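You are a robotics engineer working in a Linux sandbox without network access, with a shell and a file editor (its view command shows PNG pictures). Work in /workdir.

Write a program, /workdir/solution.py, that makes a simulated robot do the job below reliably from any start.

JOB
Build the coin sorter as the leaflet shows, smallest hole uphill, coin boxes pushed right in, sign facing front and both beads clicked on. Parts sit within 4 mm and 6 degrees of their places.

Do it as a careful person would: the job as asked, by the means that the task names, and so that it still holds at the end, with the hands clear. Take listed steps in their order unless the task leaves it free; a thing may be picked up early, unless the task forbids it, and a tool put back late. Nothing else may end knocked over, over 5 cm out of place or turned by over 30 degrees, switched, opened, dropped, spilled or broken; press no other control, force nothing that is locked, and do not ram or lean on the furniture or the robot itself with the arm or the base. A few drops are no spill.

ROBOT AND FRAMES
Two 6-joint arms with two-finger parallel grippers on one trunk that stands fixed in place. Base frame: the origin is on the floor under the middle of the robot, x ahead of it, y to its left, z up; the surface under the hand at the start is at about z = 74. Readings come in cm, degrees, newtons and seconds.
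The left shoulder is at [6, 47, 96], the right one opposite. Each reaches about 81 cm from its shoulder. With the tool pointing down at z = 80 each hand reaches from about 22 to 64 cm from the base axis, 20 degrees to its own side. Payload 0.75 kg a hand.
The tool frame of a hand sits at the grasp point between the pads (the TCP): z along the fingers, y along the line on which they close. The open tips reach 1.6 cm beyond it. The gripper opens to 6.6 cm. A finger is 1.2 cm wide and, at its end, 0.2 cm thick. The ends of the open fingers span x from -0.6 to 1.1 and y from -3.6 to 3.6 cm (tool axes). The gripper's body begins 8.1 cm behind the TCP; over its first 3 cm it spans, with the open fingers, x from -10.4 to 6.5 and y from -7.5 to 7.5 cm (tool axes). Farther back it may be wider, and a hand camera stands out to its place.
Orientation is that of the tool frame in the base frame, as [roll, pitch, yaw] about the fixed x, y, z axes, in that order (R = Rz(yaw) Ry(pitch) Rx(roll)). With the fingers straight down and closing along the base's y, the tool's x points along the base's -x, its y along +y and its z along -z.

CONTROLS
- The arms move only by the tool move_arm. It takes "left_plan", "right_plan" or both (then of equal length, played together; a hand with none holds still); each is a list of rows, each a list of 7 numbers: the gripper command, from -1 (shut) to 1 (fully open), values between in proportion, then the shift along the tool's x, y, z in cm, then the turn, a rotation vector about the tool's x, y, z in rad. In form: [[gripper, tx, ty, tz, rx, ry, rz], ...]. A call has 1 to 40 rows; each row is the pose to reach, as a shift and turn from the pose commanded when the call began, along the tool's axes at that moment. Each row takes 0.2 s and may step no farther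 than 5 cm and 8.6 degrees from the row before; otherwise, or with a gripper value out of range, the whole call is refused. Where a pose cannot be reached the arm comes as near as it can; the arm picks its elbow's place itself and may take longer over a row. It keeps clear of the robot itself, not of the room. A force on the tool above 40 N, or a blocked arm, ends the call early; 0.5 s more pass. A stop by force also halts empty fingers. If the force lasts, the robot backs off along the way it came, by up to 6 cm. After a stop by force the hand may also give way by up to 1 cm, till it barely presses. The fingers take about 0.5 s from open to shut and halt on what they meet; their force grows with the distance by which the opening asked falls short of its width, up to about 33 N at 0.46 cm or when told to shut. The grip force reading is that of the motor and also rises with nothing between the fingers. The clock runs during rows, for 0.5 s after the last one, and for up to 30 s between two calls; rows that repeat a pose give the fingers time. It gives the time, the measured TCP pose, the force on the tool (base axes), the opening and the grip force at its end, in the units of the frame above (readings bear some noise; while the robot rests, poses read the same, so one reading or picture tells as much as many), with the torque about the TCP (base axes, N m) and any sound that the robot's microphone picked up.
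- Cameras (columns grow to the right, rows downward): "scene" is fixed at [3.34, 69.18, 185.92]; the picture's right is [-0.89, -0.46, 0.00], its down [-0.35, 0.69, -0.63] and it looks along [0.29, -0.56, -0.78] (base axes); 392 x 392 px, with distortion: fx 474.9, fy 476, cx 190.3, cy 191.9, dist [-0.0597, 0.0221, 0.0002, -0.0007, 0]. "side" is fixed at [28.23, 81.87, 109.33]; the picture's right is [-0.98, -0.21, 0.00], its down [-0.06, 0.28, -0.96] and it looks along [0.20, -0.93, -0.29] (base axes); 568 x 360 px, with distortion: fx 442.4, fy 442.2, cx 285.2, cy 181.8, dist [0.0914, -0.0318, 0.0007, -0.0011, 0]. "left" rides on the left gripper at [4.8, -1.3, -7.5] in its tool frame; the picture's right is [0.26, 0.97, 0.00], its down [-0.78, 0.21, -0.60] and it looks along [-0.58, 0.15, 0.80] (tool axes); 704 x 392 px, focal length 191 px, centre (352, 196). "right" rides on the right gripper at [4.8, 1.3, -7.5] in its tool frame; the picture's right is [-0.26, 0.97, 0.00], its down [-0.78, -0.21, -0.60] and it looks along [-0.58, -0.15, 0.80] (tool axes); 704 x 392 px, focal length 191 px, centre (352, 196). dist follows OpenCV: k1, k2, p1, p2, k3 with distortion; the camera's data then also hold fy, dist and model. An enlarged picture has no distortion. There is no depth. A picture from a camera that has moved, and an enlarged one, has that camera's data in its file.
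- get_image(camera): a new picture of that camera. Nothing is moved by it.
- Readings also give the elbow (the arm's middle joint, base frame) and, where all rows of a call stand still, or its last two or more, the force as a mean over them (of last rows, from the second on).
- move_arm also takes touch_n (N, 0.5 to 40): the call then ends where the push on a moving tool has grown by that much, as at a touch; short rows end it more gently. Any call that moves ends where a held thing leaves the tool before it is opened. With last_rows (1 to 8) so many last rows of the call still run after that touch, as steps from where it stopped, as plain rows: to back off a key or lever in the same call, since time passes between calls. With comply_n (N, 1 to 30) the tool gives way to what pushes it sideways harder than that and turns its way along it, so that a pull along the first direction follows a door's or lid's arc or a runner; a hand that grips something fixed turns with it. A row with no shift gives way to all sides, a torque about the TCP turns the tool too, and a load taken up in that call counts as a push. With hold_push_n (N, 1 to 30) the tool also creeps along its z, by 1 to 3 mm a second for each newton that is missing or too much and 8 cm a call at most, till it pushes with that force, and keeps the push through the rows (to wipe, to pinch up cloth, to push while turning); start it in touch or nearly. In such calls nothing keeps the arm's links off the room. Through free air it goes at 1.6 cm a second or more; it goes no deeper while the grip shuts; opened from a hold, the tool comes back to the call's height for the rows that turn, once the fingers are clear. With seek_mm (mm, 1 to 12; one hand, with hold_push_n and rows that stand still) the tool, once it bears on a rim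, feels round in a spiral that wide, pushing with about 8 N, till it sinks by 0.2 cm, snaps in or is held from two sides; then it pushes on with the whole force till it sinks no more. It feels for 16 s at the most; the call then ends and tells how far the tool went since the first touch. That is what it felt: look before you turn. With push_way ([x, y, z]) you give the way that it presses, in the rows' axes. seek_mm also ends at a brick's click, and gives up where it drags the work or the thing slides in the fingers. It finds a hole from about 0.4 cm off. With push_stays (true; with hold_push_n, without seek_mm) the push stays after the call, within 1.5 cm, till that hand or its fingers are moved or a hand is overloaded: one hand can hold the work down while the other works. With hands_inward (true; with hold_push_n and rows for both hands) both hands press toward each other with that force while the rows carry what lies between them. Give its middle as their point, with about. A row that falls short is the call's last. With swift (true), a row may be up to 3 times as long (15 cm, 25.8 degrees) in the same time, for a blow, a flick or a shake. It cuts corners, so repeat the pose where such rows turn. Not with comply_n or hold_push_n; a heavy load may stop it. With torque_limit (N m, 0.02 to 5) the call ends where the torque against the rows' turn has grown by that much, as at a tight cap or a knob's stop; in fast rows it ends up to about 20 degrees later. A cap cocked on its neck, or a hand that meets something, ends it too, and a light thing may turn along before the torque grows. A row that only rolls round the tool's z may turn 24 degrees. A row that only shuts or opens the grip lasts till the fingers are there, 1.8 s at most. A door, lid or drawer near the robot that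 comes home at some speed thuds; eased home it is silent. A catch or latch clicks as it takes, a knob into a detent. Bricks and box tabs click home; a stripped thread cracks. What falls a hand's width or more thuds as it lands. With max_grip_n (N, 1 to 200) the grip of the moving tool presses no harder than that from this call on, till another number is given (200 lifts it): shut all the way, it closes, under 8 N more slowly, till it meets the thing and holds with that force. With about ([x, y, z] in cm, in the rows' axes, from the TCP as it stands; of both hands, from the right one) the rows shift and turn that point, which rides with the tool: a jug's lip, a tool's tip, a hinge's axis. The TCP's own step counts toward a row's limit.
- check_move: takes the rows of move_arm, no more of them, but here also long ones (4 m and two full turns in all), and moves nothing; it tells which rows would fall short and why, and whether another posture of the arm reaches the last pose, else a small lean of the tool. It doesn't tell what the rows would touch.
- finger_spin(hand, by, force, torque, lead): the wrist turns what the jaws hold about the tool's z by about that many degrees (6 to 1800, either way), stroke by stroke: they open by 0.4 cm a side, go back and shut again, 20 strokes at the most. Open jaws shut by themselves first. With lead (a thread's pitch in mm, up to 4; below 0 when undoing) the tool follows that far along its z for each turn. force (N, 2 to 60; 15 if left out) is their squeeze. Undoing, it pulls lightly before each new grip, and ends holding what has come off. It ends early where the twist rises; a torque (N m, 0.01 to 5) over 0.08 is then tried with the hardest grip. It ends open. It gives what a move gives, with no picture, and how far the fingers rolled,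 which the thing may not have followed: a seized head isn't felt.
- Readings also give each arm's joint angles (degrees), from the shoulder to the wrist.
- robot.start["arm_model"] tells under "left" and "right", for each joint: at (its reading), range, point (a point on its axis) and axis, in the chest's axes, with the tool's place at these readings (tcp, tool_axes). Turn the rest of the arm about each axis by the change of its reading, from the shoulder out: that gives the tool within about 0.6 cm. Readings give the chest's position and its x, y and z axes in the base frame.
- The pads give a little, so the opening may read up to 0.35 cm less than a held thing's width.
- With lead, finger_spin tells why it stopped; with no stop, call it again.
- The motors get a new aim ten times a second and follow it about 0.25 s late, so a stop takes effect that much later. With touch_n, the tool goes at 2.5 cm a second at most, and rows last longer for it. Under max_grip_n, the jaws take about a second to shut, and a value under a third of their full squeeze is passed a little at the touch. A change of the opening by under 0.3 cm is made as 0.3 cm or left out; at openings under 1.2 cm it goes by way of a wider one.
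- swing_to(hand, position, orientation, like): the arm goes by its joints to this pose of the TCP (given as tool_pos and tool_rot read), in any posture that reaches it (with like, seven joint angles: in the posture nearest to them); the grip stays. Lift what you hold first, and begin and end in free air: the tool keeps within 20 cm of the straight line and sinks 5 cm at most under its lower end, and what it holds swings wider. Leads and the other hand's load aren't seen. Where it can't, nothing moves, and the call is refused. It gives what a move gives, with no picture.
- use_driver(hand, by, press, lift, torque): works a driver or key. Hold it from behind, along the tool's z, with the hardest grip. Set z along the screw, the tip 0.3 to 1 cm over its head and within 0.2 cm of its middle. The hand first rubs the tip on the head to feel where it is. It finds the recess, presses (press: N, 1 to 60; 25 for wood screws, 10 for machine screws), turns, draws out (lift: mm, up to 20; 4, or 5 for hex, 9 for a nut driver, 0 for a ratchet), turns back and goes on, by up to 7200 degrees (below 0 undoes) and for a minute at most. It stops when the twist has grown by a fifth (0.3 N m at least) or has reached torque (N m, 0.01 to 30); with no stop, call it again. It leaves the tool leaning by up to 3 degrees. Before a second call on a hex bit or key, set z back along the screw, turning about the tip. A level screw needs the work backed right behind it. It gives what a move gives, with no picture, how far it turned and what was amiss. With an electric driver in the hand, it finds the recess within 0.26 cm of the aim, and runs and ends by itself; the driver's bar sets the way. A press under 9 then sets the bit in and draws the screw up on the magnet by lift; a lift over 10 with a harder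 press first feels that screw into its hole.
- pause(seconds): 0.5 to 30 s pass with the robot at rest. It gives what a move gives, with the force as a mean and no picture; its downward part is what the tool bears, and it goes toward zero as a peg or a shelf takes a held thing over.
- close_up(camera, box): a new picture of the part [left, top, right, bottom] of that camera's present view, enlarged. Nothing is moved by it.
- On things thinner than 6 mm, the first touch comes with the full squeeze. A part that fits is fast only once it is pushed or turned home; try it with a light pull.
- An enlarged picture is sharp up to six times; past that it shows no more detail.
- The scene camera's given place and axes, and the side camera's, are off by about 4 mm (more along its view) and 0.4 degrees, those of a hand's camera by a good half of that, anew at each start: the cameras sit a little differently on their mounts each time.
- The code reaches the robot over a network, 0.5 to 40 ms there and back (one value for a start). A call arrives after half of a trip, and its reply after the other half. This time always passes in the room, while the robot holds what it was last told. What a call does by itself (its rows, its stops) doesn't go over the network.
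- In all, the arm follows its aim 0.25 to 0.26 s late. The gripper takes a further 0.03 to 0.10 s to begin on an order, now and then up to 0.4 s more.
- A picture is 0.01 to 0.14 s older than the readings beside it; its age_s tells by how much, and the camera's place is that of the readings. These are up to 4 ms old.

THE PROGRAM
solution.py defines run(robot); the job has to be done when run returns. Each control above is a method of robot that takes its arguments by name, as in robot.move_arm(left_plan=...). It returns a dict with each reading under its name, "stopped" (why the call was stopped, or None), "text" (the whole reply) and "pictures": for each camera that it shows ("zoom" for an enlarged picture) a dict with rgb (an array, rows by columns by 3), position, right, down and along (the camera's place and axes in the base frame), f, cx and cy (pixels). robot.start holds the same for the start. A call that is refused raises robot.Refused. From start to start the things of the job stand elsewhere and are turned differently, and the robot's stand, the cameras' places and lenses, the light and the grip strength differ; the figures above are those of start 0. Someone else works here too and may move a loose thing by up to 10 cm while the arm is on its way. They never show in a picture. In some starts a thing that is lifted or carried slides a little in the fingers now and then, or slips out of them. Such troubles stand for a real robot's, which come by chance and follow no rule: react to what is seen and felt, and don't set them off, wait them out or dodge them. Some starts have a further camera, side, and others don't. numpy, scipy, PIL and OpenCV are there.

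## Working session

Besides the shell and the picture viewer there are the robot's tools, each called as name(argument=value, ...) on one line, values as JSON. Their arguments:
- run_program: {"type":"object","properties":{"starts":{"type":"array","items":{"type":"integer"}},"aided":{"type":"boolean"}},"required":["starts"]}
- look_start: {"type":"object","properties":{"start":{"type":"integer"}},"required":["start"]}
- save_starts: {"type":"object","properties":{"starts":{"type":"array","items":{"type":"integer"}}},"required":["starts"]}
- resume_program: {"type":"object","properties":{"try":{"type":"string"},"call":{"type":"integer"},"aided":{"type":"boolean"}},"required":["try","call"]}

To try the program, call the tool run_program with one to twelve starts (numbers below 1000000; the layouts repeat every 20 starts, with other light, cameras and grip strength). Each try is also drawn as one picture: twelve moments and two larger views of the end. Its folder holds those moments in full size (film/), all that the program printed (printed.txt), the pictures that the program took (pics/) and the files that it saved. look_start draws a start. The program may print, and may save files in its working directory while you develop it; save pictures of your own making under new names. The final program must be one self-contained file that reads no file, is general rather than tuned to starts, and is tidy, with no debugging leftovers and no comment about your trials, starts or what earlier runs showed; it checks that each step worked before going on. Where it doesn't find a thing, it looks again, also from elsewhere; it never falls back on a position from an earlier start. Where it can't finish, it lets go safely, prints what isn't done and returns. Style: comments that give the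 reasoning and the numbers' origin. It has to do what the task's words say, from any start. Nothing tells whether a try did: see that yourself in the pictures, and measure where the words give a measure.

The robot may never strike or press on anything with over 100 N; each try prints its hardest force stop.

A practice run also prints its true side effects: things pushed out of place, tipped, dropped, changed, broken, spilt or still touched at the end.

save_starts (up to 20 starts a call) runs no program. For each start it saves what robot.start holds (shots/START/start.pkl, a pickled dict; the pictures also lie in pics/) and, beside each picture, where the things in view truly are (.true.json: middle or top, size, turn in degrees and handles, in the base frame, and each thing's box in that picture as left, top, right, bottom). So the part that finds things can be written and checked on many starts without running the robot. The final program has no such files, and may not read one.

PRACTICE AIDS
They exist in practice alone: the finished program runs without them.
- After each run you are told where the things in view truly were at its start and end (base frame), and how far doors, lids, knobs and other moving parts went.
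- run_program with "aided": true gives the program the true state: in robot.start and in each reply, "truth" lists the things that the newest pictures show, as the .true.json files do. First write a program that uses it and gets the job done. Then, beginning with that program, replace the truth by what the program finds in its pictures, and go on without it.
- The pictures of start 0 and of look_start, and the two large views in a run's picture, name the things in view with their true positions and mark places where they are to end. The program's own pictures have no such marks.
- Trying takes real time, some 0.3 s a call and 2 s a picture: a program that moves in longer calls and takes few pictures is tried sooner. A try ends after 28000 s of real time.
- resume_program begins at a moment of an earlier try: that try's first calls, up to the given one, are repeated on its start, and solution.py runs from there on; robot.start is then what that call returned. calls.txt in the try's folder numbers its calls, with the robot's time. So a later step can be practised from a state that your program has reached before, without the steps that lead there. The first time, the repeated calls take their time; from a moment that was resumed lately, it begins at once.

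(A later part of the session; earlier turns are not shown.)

run_program(starts=[39,1,3,16,4,8,0,14,9,12,17,29])

```text
start 39: the program ran to its end; ended at 2510 s after 1381 calls; force stops 0; side effects: none; picture: runs/050_start39/film.png
truly, at the start (base frame, cm): stop wall middle [48.0, -35.7, 77.7], turned -90.0 degrees; upright rib middle [66.0, 18.7, 81.0], turned -90.0 degrees; upright rib middle [66.0, 33.7, 80.5], turned -90.0 degrees; upright rib middle [66.0, 13.7, 80.1], turned -90.0 degrees; upright rib middle [66.0, 23.7, 79.6], turned -90.0 degrees; upright rib middle [66.0, 28.7, 79.6], turned -90.0 degrees; holed ramp middle [42.5, -35.7, 75.6], turned -90.0 degrees; side rail middle [63.4, -35.7, 80.0], turned -90.0 degrees; side rail middle [58.6, -35.7, 80.0], turned -90.0 degrees; coin slot block middle [43.2, 29.7, 75.6], turned 0.0 degrees; coin box middle [53.7, 20.3, 76.1], turned -90.0 degrees; coin box middle [53.7, 33.9, 76.1], turned -90.0 degrees; coin box middle [53.7, 13.5, 76.1], turned -90.0 degrees; coin box middle [53.7, 27.1, 76.1], turned -90.0 degrees; sign post middle [68.5, -30.7, 84.1], turned -90.0 degrees; sign post middle [68.5, -40.7, 84.1], turned -90.0 degrees
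truly, at the end (base frame, cm): stop wall middle [53.3, -6.7, 77.5], turned -88.0 degrees; upright rib middle [47.9, 3.4, 80.8], turned -88.0 degrees; upright rib middle [48.1, -1.8, 80.3], turned -88.0 degrees; upright rib middle [48.3, -7.0, 79.9], turned -88.0 degrees; upright rib middle [48.5, -12.1, 79.4], turned -88.0 degrees; upright rib middle [48.7, -17.4, 79.4], turned -88.0 degrees; holed ramp middle [48.3, -5.2, 85.2], turned -88.0 degrees; side rail middle [45.4, -6.2, 84.9], turned -88.0 degrees; side rail middle [51.2, -5.9, 84.9], turned -88.0 degrees; coin slot block middle [48.0, 3.7, 90.0], turned -88.0 degrees; coin box middle [47.3, 0.7, 77.4], turned -88.0 degrees; coin box middle [47.5, -4.5, 77.4], turned -88.0 degrees; coin box middle [47.7, -9.6, 77.4], turned -87.0 degrees; coin box middle [48.0, -14.9, 77.4], turned -88.0 degrees; sign post middle [55.4, -14.2, 85.5], turned -73.0 degrees; sign post middle [54.8, 0.9, 85.4], turned -12.0 degrees
Mishap: the board did not follow the hand.
SETUP hand aside rib 5
SETUP hand aside rib 3
SETUP green box left yaw -90 width 2.3
SETUP slot block left yaw 0 width 4.4
Mishap: the red box is not where it was.
SETUP wrong belief sign
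Mishap: the sign is not where it was.
Mishap: the sign is not where it was.
Mishap: the sign is not where it was.
Mishap: the sign is not where it was.
Mishap: the right tray is not where it was.
Mishap: the sign is not where it was.
TROUBLE the sign could not be brought to its place
Not done: sign, right bead, left bead.

start 1: the program ran to its end; ended at 2341 s after 1309 calls; force stops 0; side effects: none; picture: runs/050_start1/film.png
truly, at the start (base frame, cm): stop wall middle [47.6, -36.7, 77.7], turned -93.0 degrees; upright rib middle [66.0, 18.7, 81.0], turned -90.0 degrees; upright rib middle [66.0, 33.7, 80.5], turned -90.0 degrees; upright rib middle [66.0, 13.7, 80.1], turned -90.0 degrees; upright rib middle [66.0, 23.7, 79.6], turned -90.0 degrees; upright rib middle [66.0, 28.7, 79.6], turned -90.0 degrees; holed ramp middle [42.1, -36.4, 75.6], turned -93.0 degrees; side rail middle [63.0, -37.5, 80.0], turned -93.0 degrees; side rail middle [58.2, -37.3, 80.0], turned -93.0 degrees; coin slot block middle [43.2, 29.7, 75.6], turned 0.0 degrees; coin box middle [53.7, 20.3, 76.1], turned -90.0 degrees; coin box middle [53.7, 33.9, 76.1], turned -90.0 degrees; coin box middle [53.7, 13.5, 76.1], turned -90.0 degrees; coin box middle [53.7, 27.1, 76.1], turned -90.0 degrees; sign post middle [68.4, -32.8, 84.1], turned -93.0 degrees; sign post middle [67.8, -42.8, 84.1], turned -93.0 degrees
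truly, at the end (base frame, cm): stop wall middle [54.0, -6.6, 77.5], turned -93.0 degrees; upright rib middle [49.4, 4.1, 80.8], turned -93.0 degrees; upright rib middle [49.2, -1.1, 80.3], turned -92.0 degrees; upright rib middle [49.0, -6.3, 79.9], turned -93.0 degrees; upright rib middle [48.7, -11.5, 79.4], turned -92.0 degrees; upright rib middle [48.5, -16.7, 79.4], turned -92.0 degrees; holed ramp middle [49.0, -4.8, 85.2], turned -92.0 degrees; side rail middle [46.1, -5.3, 84.9], turned -93.0 degrees; side rail middle [51.9, -5.6, 84.9], turned -93.0 degrees; coin slot block middle [49.4, 4.2, 90.0], turned 88.0 degrees; coin box middle [48.7, 1.4, 77.4], turned -93.0 degrees; coin box middle [48.4, -3.7, 77.4], turned -93.0 degrees; coin box middle [48.2, -8.8, 77.4], turned -92.0 degrees; coin box middle [47.9, -14.1, 77.4], turned -93.0 degrees; sign post middle [55.5, -14.1, 85.4], turned -78.0 degrees; sign post middle [56.2, 0.9, 85.4], turned -76.0 degrees
SETUP hand aside rib 5
SETUP hand aside rib 3
SETUP green box left yaw -90 width 2.3
SETUP slot block left yaw 0 width 4.4
SETUP wrong belief sign
Mishap: the sign is not where it was.
Mishap: the sign is not where it was.
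Mishap: the sign is not where it was.
Mishap: the sign is not where it was.
Mishap: the sign is not where it was.
Mishap: the sign is not where it was.
TROUBLE the sign could not be brought to its place
Not done: sign, right bead, left bead.

start 3: the program ran to its end; ended at 2948 s after 1629 calls; force stops 0; side effects: none; picture: runs/050_start3/film.png
truly, at the start (base frame, cm): stop wall middle [48.0, -35.7, 77.7], turned -90.0 degrees; upright rib middle [66.0, 18.7, 81.0], turned -90.0 degrees; upright rib middle [66.0, 33.7, 80.5], turned -90.0 degrees; upright rib middle [66.0, 13.7, 80.1], turned -90.0 degrees; upright rib middle [66.0, 23.7, 79.6], turned -90.0 degrees; upright rib middle [66.0, 28.7, 79.6], turned -90.0 degrees; holed ramp middle [42.5, -35.7, 75.6], turned -90.0 degrees; side rail middle [63.4, -35.7, 80.0], turned -90.0 degrees; side rail middle [58.6, -35.7, 80.0], turned -90.0 degrees; coin slot block middle [43.2, 29.7, 75.6], turned 0.0 degrees; coin box middle [53.7, 20.3, 76.1], turned -90.0 degrees; coin box middle [53.7, 33.9, 76.1], turned -90.0 degrees; coin box middle [53.7, 13.5, 76.1], turned -90.0 degrees; coin box middle [53.7, 27.1, 76.1], turned -90.0 degrees; sign post middle [68.5, -30.7, 84.1], turned -90.0 degrees; sign post middle [68.5, -40.7, 84.1], turned -90.0 degrees
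truly, at the end (base frame, cm): stop wall middle [54.8, -8.7, 77.5], turned -92.0 degrees; upright rib middle [50.1, 1.8, 80.8], turned -92.0 degrees; upright rib middle [49.9, -3.3, 80.4], turned -92.0 degrees; upright rib middle [49.7, -8.5, 79.9], turned -92.0 degrees; upright rib middle [49.6, -13.7, 79.5], turned -92.0 degrees; upright rib middle [49.4, -19.0, 79.4], turned -92.0 degrees; holed ramp middle [49.8, -7.0, 85.2], turned -92.0 degrees; side rail middle [46.9, -7.6, 84.9], turned -92.0 degrees; side rail middle [52.7, -7.8, 84.9], turned -92.0 degrees; coin slot block middle [50.2, 2.0, 90.0], turned -92.0 degrees; coin box middle [49.4, -0.8, 77.4], turned -92.0 degrees; coin box middle [49.2, -6.0, 77.4], turned -92.0 degrees; coin box middle [49.0, -11.2, 77.4], turned -92.0 degrees; coin box middle [48.8, -16.4, 77.4], turned -92.0 degrees; sign post middle [56.4, -16.2, 85.4], turned -78.0 degrees; sign post middle [57.0, -1.3, 85.4], turned -77.0 degrees
SETUP hand aside rib 5
SETUP hand aside rib 3
SETUP green box left yaw -90 width 2.3
SETUP slot block left yaw 0 width 4.4
Mishap: the green box is not where it was.
SETUP wrong belief sign
Mishap: the sign is not where it was.
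Mishap: the right tray is not where it was.
SETUP wrong belief right bead
Mishap: the right bead is not where it was.
SETUP wrong belief left bead
Mishap: the left bead is not where it was.
The coin sorter is built.

start 16: the program ran to its end; ended at 2443 s after 1339 calls; force stops 0; side effects: none; picture: runs/050_start16/film.png
truly, at the start (base frame, cm): stop wall middle [48.0, -35.7, 77.7], turned -90.0 degrees; upright rib middle [66.0, 18.7, 81.0], turned -90.0 degrees; upright rib middle [66.0, 33.7, 80.5], turned -90.0 degrees; upright rib middle [66.0, 13.7, 80.1], turned -90.0 degrees; upright rib middle [66.0, 23.7, 79.6], turned -90.0 degrees; upright rib middle [66.0, 28.7, 79.6], turned -90.0 degrees; holed ramp middle [42.5, -35.7, 75.6], turned -90.0 degrees; side rail middle [63.4, -35.7, 80.0], turned -90.0 degrees; side rail middle [58.6, -35.7, 80.0], turned -90.0 degrees; coin slot block middle [43.2, 29.7, 75.6], turned 0.0 degrees; coin box middle [53.7, 20.3, 76.1], turned -90.0 degrees; coin box middle [53.7, 33.9, 76.1], turned -90.0 degrees; coin box middle [53.1, 12.6, 76.1], turned 91.0 degrees; coin box middle [53.7, 27.1, 76.1], turned -90.0 degrees; sign post middle [68.5, -30.7, 84.1], turned -90.0 degrees; sign post middle [68.5, -40.7, 84.1], turned -90.0 degrees
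truly, at the end (base frame, cm): stop wall middle [53.8, -8.8, 77.5], turned -92.0 degrees; upright rib middle [49.0, 1.8, 80.8], turned -92.0 degrees; upright rib middle [48.9, -3.4, 80.3], turned -92.0 degrees; upright rib middle [48.7, -8.6, 79.9], turned -92.0 degrees; upright rib middle [48.5, -13.8, 79.4], turned -92.0 degrees; upright rib middle [48.3, -19.0, 79.4], turned -92.0 degrees; holed ramp middle [48.7, -7.0, 85.2], turned -92.0 degrees; side rail middle [45.8, -7.6, 84.9], turned -92.0 degrees; side rail middle [51.6, -7.8, 84.9], turned -92.0 degrees; coin slot block middle [49.0, 2.0, 90.0], turned 88.0 degrees; coin box middle [48.3, -0.9, 77.4], turned -92.0 degrees; coin box middle [48.1, -6.1, 77.4], turned -92.0 degrees; coin box middle [48.0, -11.1, 77.4], turned -92.0 degrees; coin box middle [47.8, -16.3, 77.4], turned -92.0 degrees; sign post middle [55.3, -16.3, 85.4], turned -121.0 degrees; sign post middle [55.8, -1.3, 85.4], turned -76.0 degrees
SETUP hand aside rib 5
SETUP hand aside rib 3
Mishap: the rib 3 is not where it was.
SETUP green box left yaw 90 width 2.3
SETUP slot block left yaw 0 width 4.4
Mishap: the slot block is not where it was.
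SETUP wrong belief sign
Mishap: the sign is not where it was.
Mishap: the sign is not where it was.
Mishap: the sign is not where it was.
Mishap: the sign is not where it was.
Mishap: the sign is not where it was.
Mishap: the sign is not where it was.
TROUBLE the sign could not be brought to its place
Not done: sign, right bead, left bead.

start 4: the program ran to its end; ended at 2348 s after 1292 calls; force stops 0; side effects: none; picture: runs/050_start4/film.png
truly, at the start (base frame, cm): stop wall middle [43.0, -35.7, 77.7], turned -90.0 degrees; upright rib middle [61.0, 18.7, 81.0], turned -90.0 degrees; upright rib middle [61.0, 33.7, 80.5], turned -90.0 degrees; upright rib middle [61.0, 13.7, 80.1], turned -90.0 degrees; upright rib middle [61.0, 23.7, 79.6], turned -90.0 degrees; upright rib middle [61.0, 28.7, 79.6], turned -90.0 degrees; holed ramp middle [37.5, -35.7, 75.6], turned -90.0 degrees; side rail middle [58.4, -35.7, 80.0], turned -90.0 degrees; side rail middle [53.6, -35.7, 80.0], turned -90.0 degrees; coin slot block middle [38.2, 29.7, 75.6], turned 0.0 degrees; coin box middle [48.7, 20.3, 76.1], turned -90.0 degrees; coin box middle [48.7, 33.9, 76.1], turned -90.0 degrees; coin box middle [48.7, 13.5, 76.1], turned -90.0 degrees; coin box middle [48.7, 27.1, 76.1], turned -90.0 degrees; sign post middle [63.5, -30.7, 84.1], turned -90.0 degrees; sign post middle [63.5, -40.7, 84.1], turned -90.0 degrees
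truly, at the end (base frame, cm): stop wall middle [53.6, -6.4, 77.5], turned -92.0 degrees; upright rib middle [48.8, 4.2, 80.8], turned -92.0 degrees; upright rib middle [48.7, -1.0, 80.3], turned -92.0 degrees; upright rib middle [48.5, -6.2, 79.9], turned -92.0 degrees; upright rib middle [48.3, -11.4, 79.4], turned -92.0 degrees; upright rib middle [48.1, -16.7, 79.4], turned -92.0 degrees; holed ramp middle [48.5, -4.7, 85.2], turned -92.0 degrees; side rail middle [45.6, -5.3, 84.9], turned -92.0 degrees; side rail middle [51.4, -5.5, 84.9], turned -92.0 degrees; coin slot block middle [48.8, 4.3, 90.0], turned 88.0 degrees; coin box middle [48.1, 1.5, 77.4], turned -92.0 degrees; coin box middle [48.0, -3.7, 77.4], turned -92.0 degrees; coin box middle [47.8, -8.7, 77.4], turned -92.0 degrees; coin box middle [47.6, -14.0, 77.4], turned -92.0 degrees; sign post middle [55.2, -13.9, 85.5], turned -137.0 degrees; sign post middle [55.7, 1.0, 85.4], turned -92.0 degrees
SETUP hand aside rib 5
SETUP hand aside rib 3
Mishap: the rib 3 is not where it was.
SETUP green box left yaw 90 width 2.3
SETUP slot block left yaw 0 width 4.4
Mishap: the slot block is not where it was.
SETUP wrong belief sign
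Mishap: the sign is not where it was.
Mishap: the sign is not where it was.
Mishap: the sign is not where it was.
Mishap: the sign is not where it was.
Mishap: the sign is not where it was.
Mishap: the sign is not where it was.
TROUBLE the sign could not be brought to its place
Not done: sign, right bead, left bead.

start 8: the program ran to its end; ended at 3149 s after 1750 calls; force stops 0; side effects: none; picture: runs/050_start8/film.png
truly, at the start (base frame, cm): stop wall middle [43.0, -40.7, 77.7], turned -90.0 degrees; upright rib middle [61.0, 13.7, 81.0], turned -90.0 degrees; upright rib middle [61.0, 28.7, 80.5], turned -90.0 degrees; upright rib middle [61.0, 8.7, 80.1], turned -90.0 degrees; upright rib middle [61.0, 18.7, 79.6], turned -90.0 degrees; upright rib middle [61.0, 23.7, 79.6], turned -90.0 degrees; holed ramp middle [37.5, -40.7, 75.6], turned -90.0 degrees; side rail middle [58.4, -40.7, 80.0], turned -90.0 degrees; side rail middle [53.6, -40.7, 80.0], turned -90.0 degrees; coin slot block middle [38.2, 24.7, 75.6], turned 0.0 degrees; coin box middle [48.7, 15.3, 76.1], turned -90.0 degrees; coin box middle [48.7, 28.9, 76.1], turned -90.0 degrees; coin box middle [48.7, 8.5, 76.1], turned -90.0 degrees; coin box middle [48.7, 22.1, 76.1], turned -90.0 degrees; sign post middle [63.5, -35.7, 84.1], turned -90.0 degrees; sign post middle [63.5, -45.7, 84.1], turned -90.0 degrees
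truly, at the end (base frame, cm): stop wall middle [53.9, -11.2, 77.5], turned -91.0 degrees; upright rib middle [48.9, -0.7, 80.8], turned -91.0 degrees; upright rib middle [48.9, -5.9, 80.3], turned -90.0 degrees; upright rib middle [48.8, -11.1, 79.9], turned -90.0 degrees; upright rib middle [48.7, -16.3, 79.4], turned -91.0 degrees; upright rib middle [48.7, -21.6, 79.4], turned -91.0 degrees; holed ramp middle [48.8, -9.6, 85.2], turned -91.0 degrees; side rail middle [45.9, -10.3, 84.9], turned -91.0 degrees; side rail middle [51.7, -10.3, 84.9], turned -91.0 degrees; coin slot block middle [48.9, -0.6, 90.0], turned 90.0 degrees; coin box middle [48.2, -3.4, 77.4], turned -90.0 degrees; coin box middle [48.2, -8.5, 77.4], turned -91.0 degrees; coin box middle [48.1, -13.6, 77.4], turned -91.0 degrees; coin box middle [48.0, -18.8, 77.4], turned -90.0 degrees; sign post middle [55.6, -18.7, 85.4], turned -135.0 degrees; sign post middle [55.8, -3.7, 85.4], turned -59.0 degrees
SETUP hand aside rib 5
SETUP hand aside rib 3
SETUP green box left yaw -90 width 2.3
SETUP slot block left yaw 0 width 4.4
Mishap: the red box is not where it was.
SETUP wrong belief sign
Mishap: the sign is not where it was.
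Mishap: the right tray is not where it was.
Mishap: the sign is not where it was.
Mishap: the sign is not where it was.
Mishap: the right tray is not where it was.
SETUP wrong belief right bead
Mishap: the right bead is not where it was.
SETUP wrong belief left bead
Mishap: the left bead is not where it was.
The coin sorter is built.

start 0: the program ran to its end; ended at 2311 s after 1273 calls; force stops 0; side effects: none; picture: runs/050_start0/film.png
truly, at the start (base frame, cm): stop wall middle [38.4, -37.7, 77.7], turned -85.0 degrees; upright rib middle [56.0, 18.7, 81.0], turned -90.0 degrees; upright rib middle [56.0, 33.7, 80.5], turned -90.0 degrees; upright rib middle [56.0, 13.7, 80.1], turned -90.0 degrees; upright rib middle [56.0, 23.7, 79.6], turned -90.0 degrees; upright rib middle [56.0, 28.7, 79.6], turned -90.0 degrees; holed ramp middle [32.9, -38.2, 75.6], turned -85.0 degrees; side rail middle [53.7, -36.2, 80.0], turned -85.0 degrees; side rail middle [48.9, -36.7, 80.0], turned -85.0 degrees; coin slot block middle [33.2, 29.7, 75.6], turned 0.0 degrees; coin box middle [43.7, 20.3, 76.1], turned -90.0 degrees; coin box middle [43.7, 33.9, 76.1], turned -90.0 degrees; coin box middle [43.7, 13.5, 76.1], turned -90.0 degrees; coin box middle [43.7, 27.1, 76.1], turned -90.0 degrees; sign post middle [58.3, -30.8, 84.1], turned -85.0 degrees; sign post middle [59.3, -40.8, 84.1], turned -85.0 degrees
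truly, at the end (base frame, cm): stop wall middle [53.5, -6.0, 77.5], turned -91.0 degrees; upright rib middle [48.6, 4.4, 80.8], turned -90.0 degrees; upright rib middle [48.5, -0.9, 80.3], turned -90.0 degrees; upright rib middle [48.5, -6.1, 79.9], turned -91.0 degrees; upright rib middle [48.4, -11.2, 79.4], turned -90.0 degrees; upright rib middle [48.4, -16.5, 79.4], turned -90.0 degrees; holed ramp middle [48.4, -4.5, 85.2], turned -90.0 degrees; side rail middle [45.6, -5.2, 84.9], turned -90.0 degrees; side rail middle [51.4, -5.2, 84.9], turned -91.0 degrees; coin slot block middle [48.7, 4.6, 90.0], turned 90.0 degrees; coin box middle [47.9, 1.7, 77.4], turned -91.0 degrees; coin box middle [47.8, -3.6, 77.4], turned -90.0 degrees; coin box middle [47.8, -8.6, 77.4], turned -91.0 degrees; coin box middle [47.7, -13.8, 77.4], turned -90.0 degrees; sign post middle [55.3, -13.6, 85.5], turned -132.0 degrees; sign post middle [55.4, 1.4, 85.4], turned -74.0 degrees
SETUP hand aside rib 5
SETUP hand aside rib 3
SETUP green box left yaw 90 width 2.3
SETUP slot block left yaw 0 width 4.4
SETUP wrong belief sign
Mishap: the sign is not where it was.
Mishap: the sign is not where it was.
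Mishap: the sign is not where it was.
Mishap: the sign is not where it was.
Mishap: the sign is not where it was.
Mishap: the sign is not where it was.
TROUBLE the sign could not be brought to its place
Not done: sign, right bead, left bead.

start 14: the program ran to its end; ended at 2284 s after 1251 calls; force stops 0; side effects: none; picture: runs/050_start14/film.png
truly, at the start (base frame, cm): stop wall middle [32.5, -37.2, 77.7], turned -91.0 degrees; upright rib middle [51.0, 18.7, 81.0], turned -90.0 degrees; upright rib middle [51.0, 33.7, 80.5], turned -90.0 degrees; upright rib middle [51.0, 13.7, 80.1], turned -90.0 degrees; upright rib middle [51.0, 23.7, 79.6], turned -90.0 degrees; upright rib middle [51.0, 28.7, 79.6], turned -90.0 degrees; holed ramp middle [27.0, -37.1, 75.6], turned -91.0 degrees; side rail middle [47.9, -37.5, 80.0], turned -91.0 degrees; side rail middle [43.1, -37.4, 80.0], turned -91.0 degrees; coin slot block middle [28.2, 29.7, 75.6], turned 0.0 degrees; coin box middle [38.7, 20.3, 76.1], turned -90.0 degrees; coin box middle [38.7, 33.9, 76.1], turned -90.0 degrees; coin box middle [38.7, 13.5, 76.1], turned -90.0 degrees; coin box middle [38.7, 27.1, 76.1], turned -90.0 degrees; sign post middle [53.1, -32.6, 84.1], turned -91.0 degrees; sign post middle [52.9, -42.5, 84.1], turned -91.0 degrees
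truly, at the end (base frame, cm): stop wall middle [51.5, -5.7, 77.5], turned -88.0 degrees; upright rib middle [46.1, 4.6, 80.8], turned -89.0 degrees; upright rib middle [46.2, -0.6, 80.3], turned -87.0 degrees; upright rib middle [46.4, -5.9, 79.9], turned -88.0 degrees; upright rib middle [46.6, -11.0, 79.4], turned -88.0 degrees; upright rib middle [46.7, -16.2, 79.4], turned -87.0 degrees; holed ramp middle [46.4, -4.2, 85.2], turned -88.0 degrees; side rail middle [43.5, -5.1, 84.9], turned -88.0 degrees; side rail middle [49.3, -4.9, 84.9], turned -88.0 degrees; coin slot block middle [46.1, 4.8, 90.0], turned -88.0 degrees; coin box middle [45.5, 1.9, 77.4], turned -88.0 degrees; coin box middle [45.7, -3.4, 77.4], turned -88.0 degrees; coin box middle [45.8, -8.4, 77.4], turned -88.0 degrees; coin box middle [46.0, -13.6, 77.4], turned -88.0 degrees; sign post middle [53.5, -13.1, 85.5], turned -148.0 degrees; sign post middle [53.0, 1.9, 85.4], turned -89.0 degrees
SETUP hand aside rib 5
SETUP hand aside rib 3
SETUP green box left yaw -90 width 2.3
Mishap: the green box is not where it was.
SETUP slot block left yaw 0 width 4.4
Mishap: the slot block does not go right in.
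SETUP wrong belief sign
Mishap: the sign is not where it was.
Mishap: the sign is not where it was.
Mishap: the sign is not where it was.
Mishap: the sign is not where it was.
Mishap: the sign is not where it was.
Mishap: the sign is not where it was.
TROUBLE the sign could not be brought to its place
Not done: sign, right bead, left bead.

start 9: the program ran to its end; ended at 1267 s after 765 calls; force stops 0; side effects: none; picture: runs/050_start9/film.png
truly, at the start (base frame, cm): stop wall middle [33.0, -45.7, 77.7], turned -90.0 degrees; upright rib middle [50.9, 8.9, 81.0], turned -88.0 degrees; upright rib middle [50.5, 23.9, 80.5], turned -88.0 degrees; upright rib middle [51.1, 3.9, 80.1], turned -88.0 degrees; upright rib middle [50.8, 13.9, 79.6], turned -88.0 degrees; upright rib middle [50.6, 18.9, 79.6], turned -88.0 degrees; holed ramp middle [27.5, -45.7, 75.6], turned -90.0 degrees; side rail middle [48.4, -45.7, 80.0], turned -90.0 degrees; side rail middle [43.6, -45.7, 80.0], turned -90.0 degrees; coin slot block middle [27.8, 19.1, 75.6], turned 2.0 degrees; coin box middle [38.6, 10.1, 76.1], turned -88.0 degrees; coin box middle [38.2, 23.7, 76.1], turned -88.0 degrees; coin box middle [38.8, 3.3, 76.1], turned -88.0 degrees; coin box middle [38.4, 16.9, 76.1], turned -88.0 degrees; sign post middle [53.5, -40.7, 84.1], turned -90.0 degrees; sign post middle [53.5, -50.7, 84.1], turned -90.0 degrees
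truly, at the end (base frame, cm): stop wall middle [53.0, -15.9, 77.5], turned -90.0 degrees; upright rib middle [47.9, -5.5, 80.8], turned -90.0 degrees; upright rib middle [48.0, -10.7, 80.3], turned -90.0 degrees; upright rib middle [48.0, -15.9, 79.9], turned -90.0 degrees; upright rib middle [48.0, -21.1, 79.4], turned -90.0 degrees; upright rib middle [48.0, -26.3, 79.4], turned -90.0 degrees; holed ramp middle [48.0, -14.3, 85.2], turned -90.0 degrees; side rail middle [45.1, -15.0, 84.9], turned -90.0 degrees; side rail middle [50.8, -15.1, 84.9], turned -90.0 degrees; coin slot block middle [29.9, 16.8, 75.6], turned -178.0 degrees; coin box middle [38.5, 10.2, 76.1], turned -88.0 degrees; coin box middle [38.0, 23.8, 76.1], turned -88.0 degrees; coin box middle [41.5, 2.9, 76.1], turned -88.0 degrees; coin box middle [38.3, 17.0, 76.1], turned -88.0 degrees; sign post middle [53.5, -40.8, 84.1], turned -90.0 degrees; sign post middle [53.4, -50.8, 84.1], turned -90.0 degrees
Mishap: the board did not follow the hand.
SETUP hand aside rib 5
SETUP hand aside rib 3
Mishap: the rib 3 is not where it was.
SETUP green box left yaw 90 width 2.3
SETUP slot block left yaw 0 width 4.4
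Mishap: no arm can bring the slot block to its place.
Mishap: no arm can bring the slot block to its place.
Mishap: no arm can bring the slot block to its place.
Mishap: no arm can bring the slot block to its place.
Mishap: no arm can bring the slot block to its place.
Mishap: no arm can bring the slot block to its place.
TROUBLE the slot block could not be brought to its place
Not done: slot block, green box, blue box, yellow box, red box, left post, right post, sign, right bead, left bead.

start 12: the program ran to its end; ended at 3350 s after 1811 calls; force stops 0; side effects: none; picture: runs/050_start12/film.png
truly, at the start (base frame, cm): stop wall middle [32.7, -42.9, 77.7], turned -88.0 degrees; upright rib middle [51.0, 13.7, 81.0], turned -90.0 degrees; upright rib middle [51.0, 28.7, 80.5], turned -90.0 degrees; upright rib middle [51.0, 8.7, 80.1], turned -90.0 degrees; upright rib middle [51.0, 18.7, 79.6], turned -90.0 degrees; upright rib middle [51.0, 23.7, 79.6], turned -90.0 degrees; holed ramp middle [27.2, -43.0, 75.6], turned -88.0 degrees; side rail middle [48.1, -42.4, 80.0], turned -88.0 degrees; side rail middle [43.3, -42.6, 80.0], turned -88.0 degrees; coin slot block middle [28.2, 24.7, 75.6], turned 0.0 degrees; coin box middle [38.7, 15.3, 76.1], turned -90.0 degrees; coin box middle [38.7, 28.9, 76.1], turned -90.0 degrees; coin box middle [38.7, 8.5, 76.1], turned -90.0 degrees; coin box middle [38.7, 22.1, 76.1], turned -90.0 degrees; sign post middle [53.0, -37.3, 84.1], turned -88.0 degrees; sign post middle [53.3, -47.3, 84.1], turned -88.0 degrees
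truly, at the end (base frame, cm): stop wall middle [53.2, -11.3, 77.5], turned -93.0 degrees; upright rib middle [48.6, -0.7, 80.8], turned -93.0 degrees; upright rib middle [48.4, -5.9, 80.3], turned -93.0 degrees; upright rib middle [48.2, -11.1, 79.9], turned -93.0 degrees; upright rib middle [47.9, -16.3, 79.4], turned -93.0 degrees; upright rib middle [47.6, -21.6, 79.4], turned -93.0 degrees; holed ramp middle [48.2, -9.6, 85.2], turned -93.0 degrees; side rail middle [45.3, -10.2, 84.9], turned -93.0 degrees; side rail middle [51.1, -10.4, 84.9], turned -93.0 degrees; coin slot block middle [48.7, -0.6, 90.0], turned -93.0 degrees; coin box middle [47.9, -3.4, 77.4], turned -93.0 degrees; coin box middle [47.6, -8.4, 77.4], turned -93.0 degrees; coin box middle [47.4, -13.6, 77.4], turned -93.0 degrees; coin box middle [47.1, -18.8, 77.4], turned -93.0 degrees; sign post middle [54.7, -19.0, 85.4], turned -138.0 degrees; sign post middle [55.3, -4.0, 85.4], turned -92.0 degrees
Mishap: the board did not follow the hand.
SETUP hand aside rib 5
SETUP hand aside rib 3
SETUP green box left yaw -90 width 2.3
SETUP slot block left yaw 0 width 4.4
Mishap: the green box is not where it was.
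SETUP wrong belief sign
Mishap: the sign is not where it was.
Mishap: the right tray is not where it was.
SETUP wrong belief right bead
Mishap: the right bead is not where it was.
SETUP wrong belief left bead
Mishap: the left bead is not where it was.
The coin sorter is built.

start 17: the program ran to its end; ended at 2112 s after 1183 calls; force stops 0; side effects: none; picture: runs/050_start17/film.png
truly, at the start (base frame, cm): stop wall middle [38.0, -35.7, 77.7], turned -90.0 degrees; upright rib middle [55.4, 19.0, 81.0], turned -88.0 degrees; upright rib middle [54.8, 34.0, 80.5], turned -88.0 degrees; upright rib middle [55.6, 14.0, 80.1], turned -88.0 degrees; upright rib middle [55.2, 24.0, 79.6], turned -88.0 degrees; upright rib middle [55.0, 29.0, 79.6], turned -88.0 degrees; holed ramp middle [32.5, -35.7, 75.6], turned -90.0 degrees; side rail middle [53.4, -35.7, 80.0], turned -90.0 degrees; side rail middle [48.6, -35.7, 80.0], turned -90.0 degrees; coin slot block middle [32.2, 29.1, 75.6], turned 2.0 degrees; coin box middle [43.0, 20.1, 76.1], turned -88.0 degrees; coin box middle [42.5, 33.7, 76.1], turned -88.0 degrees; coin box middle [43.3, 13.3, 76.1], turned -88.0 degrees; coin box middle [42.8, 26.9, 76.1], turned -88.0 degrees; sign post middle [58.5, -30.7, 84.1], turned -90.0 degrees; sign post middle [58.5, -40.7, 84.1], turned -90.0 degrees
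truly, at the end (base frame, cm): stop wall middle [53.5, -6.0, 77.5], turned -90.0 degrees; upright rib middle [48.4, 4.4, 80.8], turned -90.0 degrees; upright rib middle [48.5, -0.8, 80.3], turned -90.0 degrees; upright rib middle [48.5, -6.0, 79.9], turned -90.0 degrees; upright rib middle [48.4, -11.2, 79.4], turned -90.0 degrees; upright rib middle [48.4, -16.4, 79.4], turned -90.0 degrees; holed ramp middle [48.5, -4.5, 85.2], turned -90.0 degrees; side rail middle [45.6, -5.2, 84.9], turned -90.0 degrees; side rail middle [51.4, -5.2, 84.9], turned -90.0 degrees; coin slot block middle [48.6, 4.6, 90.0], turned -90.0 degrees; coin box middle [47.8, 1.6, 77.4], turned -90.0 degrees; coin box middle [47.8, -3.5, 77.4], turned -90.0 degrees; coin box middle [47.8, -8.7, 77.4], turned -90.0 degrees; coin box middle [47.8, -13.8, 77.4], turned -90.0 degrees; sign post middle [55.4, -13.5, 85.5], turned -148.0 degrees; sign post middle [55.3, 1.5, 85.4], turned -90.0 degrees
SETUP hand aside rib 5
SETUP hand aside rib 3
SETUP green box left yaw 90 width 2.3
SETUP slot block left yaw 0 width 4.4
SETUP wrong belief sign
Mishap: the sign is not where it was.
Mishap: the sign is not where it was.
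Mishap: the sign is not where it was.
Mishap: the sign is not where it was.
Mishap: the sign is not where it was.
Mishap: the sign is not where it was.
TROUBLE the sign could not be brought to its place
Not done: sign, right bead, left bead.

start 29: the program ran to its end; ended at 4095 s after 2551 calls; force stops 0; side effects: none; picture: runs/050_start29/film.png
truly, at the start (base frame, cm): stop wall middle [33.0, -45.7, 77.7], turned -90.0 degrees; upright rib middle [50.9, 8.9, 81.0], turned -88.0 degrees; upright rib middle [50.5, 23.9, 80.5], turned -88.0 degrees; upright rib middle [51.1, 3.9, 80.1], turned -88.0 degrees; upright rib middle [50.8, 13.9, 79.6], turned -88.0 degrees; upright rib middle [50.6, 18.9, 79.6], turned -88.0 degrees; holed ramp middle [27.5, -45.7, 75.6], turned -90.0 degrees; side rail middle [48.4, -45.7, 80.0], turned -90.0 degrees; side rail middle [43.6, -45.7, 80.0], turned -90.0 degrees; coin slot block middle [27.8, 19.1, 75.6], turned 2.0 degrees; coin box middle [38.6, 10.1, 76.1], turned -88.0 degrees; coin box middle [38.2, 23.7, 76.1], turned -88.0 degrees; coin box middle [38.8, 3.3, 76.1], turned -88.0 degrees; coin box middle [38.4, 16.9, 76.1], turned -88.0 degrees; sign post middle [53.5, -40.7, 84.1], turned -90.0 degrees; sign post middle [53.5, -50.7, 84.1], turned -90.0 degrees
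truly, at the end (base frame, cm): stop wall middle [52.3, -15.7, 77.5], turned -90.0 degrees; upright rib middle [47.1, -5.4, 80.8], turned -90.0 degrees; upright rib middle [47.1, -10.6, 80.3], turned -89.0 degrees; upright rib middle [47.2, -15.8, 79.9], turned -89.0 degrees; upright rib middle [47.3, -20.9, 79.4], turned -89.0 degrees; upright rib middle [47.4, -26.2, 79.4], turned -89.0 degrees; holed ramp middle [47.2, -14.2, 85.2], turned -89.0 degrees; side rail middle [44.3, -15.0, 84.9], turned -89.0 degrees; side rail middle [50.1, -14.9, 84.9], turned -89.0 degrees; coin slot block middle [47.1, -5.3, 90.0], turned 91.0 degrees; coin box middle [46.5, -7.9, 77.4], turned -90.0 degrees; coin box middle [46.5, -13.1, 77.4], turned -89.0 degrees; coin box middle [46.6, -18.3, 77.4], turned -89.0 degrees; coin box middle [46.6, -23.5, 77.4], turned -90.0 degrees; sign post middle [54.2, -23.2, 85.4], turned -133.0 degrees; sign post middle [54.0, -8.2, 85.4], turned -63.0 degrees
SETUP hand aside rib 5
SETUP hand aside rib 3
Mishap: the rib 3 is not where it was.
SETUP green box left yaw 90 width 2.3
SETUP slot block left yaw 0 width 4.4
SETUP wrong belief sign
Mishap: the sign is not where it was.
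Mishap: the right tray is not where it was.
Mishap: the right tray is not where it was.
SETUP wrong belief right bead
Mishap: the right bead is not where it was.
Mishap: the left tray is not where it was.
SETUP wrong belief left bead
Mishap: the left bead is not where it was.
Mishap: the left bead does not go in.
Mishap: the left bead does not go in.
Mishap: the left bead does not go in.
Mishap: the left bead does not go in.
Mishap: the left bead does not go in.
TROUBLE the left bead could not be brought to its place
Not done: left bead.
```

```bash
cd /workdir; for r in 050_start1 050_start17; do echo "=== $r"; awk '/SETUP wrong belief sign/{m=1} m' runs/$r/log.txt | cut -c1-175 | head -48; done
```

```text
=== 050_start1
SETUP wrong belief sign
== sign right lean 45 [ 0.  -5.5  2.8] to [ 6.9   0.   13.78]
  #452 bearing doubtful 0.42/504 right h[ 0.09 -0.08 -0.07 -0.03 0.16 -0.07] right t[-0. 0. 0. 0. -0. -0.]
  #453 bearing 0.48/497 right h[ 0.03 -0.04 -0.  -0.28 -0.83 0.3 ] right t[-0.18 0.11 0.  -0.  -0.  -0.14]
  #454 locate sign 0.52/484 right h[-0.  -0.  0.  -0.01 0.02 0.01] sign[ 0.04 -0.  0.  0.02 -0.22 0.88] sign 0.16/111
Mishap: the sign is not where it was.
  #455 find right tray 0.58/233 right t[-2.72 -1.71 0.  0.  -0.  0.38] right h[-0.38 0.06 -0.61 1.64 0.61 -0.47]
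  #456 find right tray 0.59/225 right t[-2.6  1.3 -0.  0.  -0.  0.82] right h[-0.27 -0.12 -0.33 2.85 0.1 -0.73]
  #457 find right tray 0.62/186 right t[-1.88 -4.5 -0.  0.  0.  -0.37] right h[-0.36 0.25 -0.55 0.2 -1.  -0.22]
  #458 find right tray 0.63/210 right t[ 0.78 -2.13 0.  0.  -0.  0.54] right h[-0.16 0.11 -0.64 2.45 1.19 -0.7 ]
  #459 find right tray 0.59/217 right t[1.3 2.07 0.  0.  0.  0.34] right h[-0.09 -0.14 -0.58 1.83 -0.15 -0.48]
  #460 find right tray 0.62/225 right t[ 1.08 -3.45 -0.  -0.  0.  -0.42] right h[ 0.04 0.22 0.01 -1.14 -0.3  0.21]
  #461 find right tray 0.52/204 right t[-4.08 -0.5  0.  -0.  -0.  -0.06] right h[-0.43 -0.  -0.5 -0.45 0.06 0.15]
  #462 find right tray 0.49/218 right t[-3.46 4.06 -0.  -0.  -0.  -0.38] right h[-0.35 -0.27 -0.47 -1.74 -0.86 0.67]
  #463 find right tray 0.50/197 right t[-3.1 -3.41 0.  -0.  -0.  -0.45] right h[-0.37 0.2 -0.4 -1.84 -1.01 0.42]
  #464 stock sign 0.69/576 right h[ 0.11 -0.18 0.43 -0.26 -0.24 -0.62] sign[-0.08 -0.25 0.03 -0.85 0.92 0.62] sign 0.90/340
== sign right lean 45 [ 0.  -5.5  2.8] to [ 6.9   0.   13.78]
  #465 bearing doubtful 0.33/491 right h[ 0.82 -0.13 -0.45 -0.34 1.4  0.38] right t[-0.01 0.09 0.  0.  -0.  0.08]
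  #466 bearing 0.42/511 right h[ 0.17 0.3 -0.14 -0.61 -0.01 -0.12] right t[ 2.86 2.18 0.  -0.  -0.  -0.28]
  #467 locate sign 0.44/498 right h[-0.01 0.  -0.01 -0.03 0.08 -0.02] sign[ 0.01 0.03 0.01 -0.66 -0.56 0.88] sign 0.20/140
Mishap: the sign is not where it was.
  #468 find right tray 0.58/234 right t[-2.85 -2.01 0.  -0.  -0.  0.34] right h[-0.1  0.02 -0.15 -0.09 0.06 0.04]
  #469 find right tray 0.60/239 right t[-2.98 1.93 -0.  -0.  -0.  0.33] right h[-0.09 -0.04 -0.13 -0.09 0.12 0.05]
  #470 find right tray 0.62/221 right t[-2.68 -5.7 -0.  -0.  -0.  0.19] right h[-0.11 0.08 -0.15 -0.48 -0.14 0.15]
  #471 find right tray 0.63/237 right t[ 1.  -1.9  0.  -0.  -0.  0.32] right h[-0.05 0.03 -0.18 -0.16 0.24 0.07]
  #472 find right tray 0.64/228 right t[ 0.99 2.09 -0.  -0.  -0.  0.27] right h[-0.03 -0.03 -0.17 -0.19 0.05 0.09]
  #473 find right tray 0.61/233 right t[ 1.06 -5.74 0.  -0.  -0.  0.3 ] right h[-0.05 0.09 -0.16 -0.3  0.24 0.1 ]
  #474 find right tray 0.36/228 right t[ 4.3 -2.05 0.  0.  0.  -0.41] right h[ 0.14 0.04 0.22 -0.05 0.43 -0.05]
  #475 find right tray 0.53/193 right t[-4.32 2.74 0.  -0.  -0.  0.1 ] right h[-0.1 -0.05 -0.12 -1.43 -0.43 0.5 ]
  #476 find right tray 0.55/216 right t[-4.03 -5.06 -0.  -0.  0.  0.06] right h[-0.1  0.07 -0.08 -1.54 -0.67 0.48]
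  #477 stock sign 0.70/581 right h[ 0.23 -0.28 0.43 -0.34 -0.59 -0.77] sign[ 0.03 -0.26 0.  -0.72 0.83 0.78] sign 0.88/343
== sign right lean 45 [ 0.  -5.5  2.8] to [ 6.9   0.   13.78]
  #478 bearing doubtful 0.33/492 right h[ 0.58 -0.23 -0.22 -0.26 0.31 0.26] right t[-0.1  0.26 0.  -0.  -0.  0.14]
  #479 bearing 0.43/499 right h[ 0.09 0.06 0.03 0.08 -0.17 -0.19] right t[ 2.88 1.91 0.  -0.  0.  -0.17]
  #480 locate sign 0.45/477 right h[ 0.01 0.01 0.01 0.06 0.01 -0.03] sign[ 0.08 0.01 0.  -0.95 0.12 1.04] sign 0.18/146
Mishap: the sign is not where it was.
  #481 find right tray 0.60/232 right t[-2.99 -1.98 0.  0.  -0.  0.33] right h[-0.08 0.02 -0.13 0.18 0.41 -0.05]
  #482 find right tray 0.61/216 right t[-2.98 1.92 0.  0.  -0.  0.44] right h[-0.08 -0.03 -0.14 0.3  0.27 -0.08]
  #483 find right tray 0.61/223 right t[-2.85 -5.85 0.  0.  -0.  0.35] right h[-0.08 0.06 -0.12 0.06 0.28 -0.02]
  #484 find right tray 0.61/235 right t[ 0.87 -2.03 -0.  0.  -0.  0.42] right h[-0.04 0.02 -0.14 0.37 0.63 -0.11]
  #485 find right tray 0.59/238 right t[ 0.9  1.97 0.  0.  -0.  0.44] right h[-0.03 -0.02 -0.14 0.32 0.41 -0.09]
  #486 find right tray 0.62/227 right t[ 1.28 -5.7 -0.  0.  0.  0.16] right h[-0.05 0.06 -0.17 -0.04 -0.02 0.01]
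  #487 find right tray 0.50/186 right t[-4.31 -1.53 -0.  -0.  -0.  0.27] right h[-0.07 0.01 -0.07 -0.5 -0.11 0.17]
  #488 find right tray 0.46/230 right t[-2.93 2.34 -0.  -0.  0.  -0.17] right h[-0.07 -0.03 -0.12 -0.39 -0.82 0.14]
  #489 find right tray 0.51/234 right t[-4.07 -5.22 0.  -0.  -0.  0.34] right h[-0.1  0.05 -0.13 -0.98 -0.29 0.32]
  #490 stock sign 0.70/580 right h[ 0.17 -0.35 0.4 -0.5 -0.42 -0.49] sign[ 0.01 -0.27 -0.01 -0.92 0.96 0.19] sign 0.90/342
== sign right lean 45 [ 0.  -5.5  2.8] to [ 6.9   0.   13.78]
  #491 bearing doubtful 0.34/487 right h[ 0.49 -0.24 -0.22 -0.46 0.26 0.33] right t[-0.12 0.25 0.  -0.  -0.  0.04]
=== 050_start17
SETUP wrong belief sign
== sign right lean 45 [ 0.  -5.5  2.8] to [ 6.9   0.   13.78]
  #415 bearing doubtful 0.42/471 right h[-0.2  0.34 0.11 0.26 -0.68 0.26] right t[ 0.01 -0.01 -0.  -0.  0.  0.02]
  #416 bearing 0.41/483 right h[-0.09 0.06 -0.01 -0.01 -0.35 0.06] right t[ 0.24 -0.23 -0.  -0.  0.  0.33]
  #417 locate sign 0.45/475 right h[ 0.01 -0.  -0.01 0.04 -0.29 -0.01] sign[ 0.03 -0.  -0.01 -0.38 -0.4  0.17] sign 0.11/127
Mishap: the sign is not where it was.
  #418 find right tray 0.60/228 right t[-2.3 -1.11 -0.  0.  0.  0.5 ] right h[-0.35 0.04 -0.53 0.81 -0.5 -0.15]
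  #419 find right tray 0.60/239 right t[-2.68 2.92 -0.  -0.  -0.  0.38] right h[-0.33 -0.21 -0.55 0.33 -0.07 0.04]
  #420 find right tray 0.61/233 right t[-2.2 -4.87 -0.  0.  0.  0.57] right h[-0.38 0.27 -0.54 0.78 -0.44 -0.19]
  #421 find right tray 0.59/239 right t[ 0.82 -1.47 0.  0.  -0.  0.89] right h[-0.17 0.08 -0.66 1.4  0.87 -0.27]
  #422 find right tray 0.59/245 right t[1.39 2.42 0.  0.  0.  0.54] right h[-0.1 -0.15 -0.64 1.4 -0.47 -0.3 ]
  #423 find right tray 0.56/242 right t[ 0.74 -4.78 0.  0.  -0.  0.07] right h[-0.19 0.3 -0.59 0.55 1.04 -0.2 ]
  #424 find right tray 0.48/198 right t[-3.54 -0.03 0.  -0.  -0.  0.36] right h[-0.37 -0.02 -0.4 -1.15 -0.39 0.53]
  #425 find right tray 0.51/184 right t[-1.8  3.07 0.  -0.  0.  0.05] right h[-0.08 -0.21 0.02 0.44 -1.69 0.02]
  #426 find right tray 0.47/200 right t[-3.32 -4.21 -0.  0.  0.  0.6 ] right h[-0.4  0.23 -0.37 -0.27 -1.46 0.13]
  #427 stock sign 0.67/582 right h[ 0.02 -0.05 0.13 -0.2  0.15 0.02] sign[-0.19 -0.11 0.03 -0.31 0.36 -0.16] sign 0.82/343
== sign right lean 45 [ 0.  -5.5  2.8] to [ 6.9   0.   13.78]
  #428 bearing doubtful 0.40/505 right h[ 0.01 -0.8  0.14 -0.96 0.24 0.55] right t[-0.17 -0.02 0.  0.  -0.  -0.29]
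  #429 bearing 0.41/507 right h[ 0.03 0.11 -0.02 -0.08 -0.1 -0.1 ] right t[ 2.27 0.74 0.  -0.  0.  -0.38]
  #430 locate sign 0.43/513 right h[ 0.01 -0.01 0.  0.02 -0.12 0.01] sign[ 0.1 -0.01 -0.  -0.04 0.06 -0.44] sign 0.18/183
Mishap: the sign is not where it was.
  #431 find right tray 0.58/208 right t[-2.43 -0.69 -0.  -0.  -0.  0.44] right h[-0.05 0.  -0.06 -0.19 0.46 0.09]
  #432 find right tray 0.62/235 right t[-2.29 3.01 0.  0.  -0.  0.36] right h[-0.04 -0.04 -0.06 0.28 0.04 -0.06]
  #433 find right tray 0.59/235 right t[-2.14 -4.57 -0.  -0.  -0.  0.51] right h[-0.05 0.06 -0.04 -0.24 0.1  0.09]
  #434 find right tray 0.62/228 right t[ 1.84 -0.68 -0.  0.  0.  0.36] right h[-0.  0.01 -0.07 0.07 -0.11 -0.01]
  #435 find right tray 0.59/223 right t[ 1.26 3.23 -0.  -0.  -0.  0.58] right h[-0.01 -0.04 -0.11 -0.03 0.76 0.05]
  #436 find right tray 0.62/210 right t[ 1.83 -4.2 -0.  -0.  0.  0.47] right h[ 0.01 0.06 -0.02 -0.63 -0.04 0.21]
  #437 find right tray 0.48/240 right t[-1.92 -0.71 -0.  -0.  -0.  0.64] right h[-0.03 0.01 0.  -0.21 0.09 0.1 ]
  #438 find right tray 0.43/217 right t[-4.35 3.58 -0.  -0.  -0.  0.88] right h[-0.06 -0.05 -0.04 -0.92 1.  0.38]
  #439 find right tray 0.48/233 right t[-1.71 -4.57 -0.  -0.  -0.  0.66] right h[-0.03 0.06 0.  -0.33 -0.09 0.1 ]
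  #440 stock sign 0.67/584 right h[-0.03 -0.05 0.15 -0.21 0.11 -0.08] sign[-0.13 -0.08 0.04 -0.46 0.33 0.01] sign 0.81/341
== sign right lean 45 [ 0.  -5.5  2.8] to [ 6.9   0.   13.78]
  #441 bearing doubtful 0.38/505 right h[ 0.16 -0.76 0.01 -0.63 0.13 0.53] right t[-0.33 0.04 0.  -0.  -0.  -0.38]
  #442 bearing 0.42/475 right h[ 0.03 0.05 -0.  -0.03 -0.13 -0.05] right t[ 2.16 1.  0.  -0.  0.  -0.36]
  #443 locate sign 0.43/481 right h[ 0.  -0.  0.  0.03 -0.06 0.01] sign[ 0.1  0.01 0.  -0.34 -0.28 -0.55] sign 0.17/169
Mishap: the sign is not where it was.
  #444 find right tray 0.56/211 right t[-2.15 -0.95 -0.  -0.  -0.  0.53] right h[-0.06 0.01 -0.1 -0.13 -0.  0.06]
  #445 find right tray 0.62/228 right t[-2.18 3.05 -0.  -0.  0.  0.48] right h[-0.04 -0.04 -0.06 -0.16 -0.19 0.08]
  #446 find right tray 0.59/236 right t[-2.16 -5.08 -0.  0.  -0.  0.59] right h[-0.05 0.05 -0.07 0.13 0.24 -0.03]
  #447 find right tray 0.61/204 right t[ 1.53 -0.78 -0.  -0.  -0.  0.63] right h[-0.01 0.01 -0.09 -0.29 0.47 0.12]
  #448 find right tray 0.64/231 right t[ 1.61 2.93 0.  0.  -0.  0.49] right h[-0.01 -0.03 -0.09 0.15 0.17 -0.02]
  #449 find right tray 0.62/220 right t[ 1.88 -4.5  0.  -0.  0.  0.48] right h[-0.  0.05 -0.05 -0.58 -0.06 0.19]
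  #450 find right tray 0.47/253 right t[-1.75 -0.72 0.  -0.  0.  0.15] right h[ 0.18 0.  0.6 -0.17 -0.77 0.06]
  #451 find right tray 0.45/192 right t[-3.59 3.51 -0.  -0.  -0.  0.53] right h[-0.03 -0.04 0.  -1.12 0.32 0.41]
  #452 find right tray 0.48/230 right t[-3.5 -4.54 -0.  -0.  -0.  0.77] right h[-0.06 0.04 -0.04 -0.95 0.68 0.31]
  #453 stock sign 0.67/586 right h[-0.  -0.07 0.11 -0.28 0.08 -0.22] sign[-0.16 -0.07 0.03 -0.52 0.45 0.02] sign 0.82/340
== sign right lean 45 [ 0.  -5.5  2.8] to [ 6.9   0.   13.78]
  #454 bearing doubtful 0.10/462 right h[ 0.04 -0.  0.  0.05 0.02 -0.02] right t[-0.  0.15 0.  -0.  0.  0.36]
```

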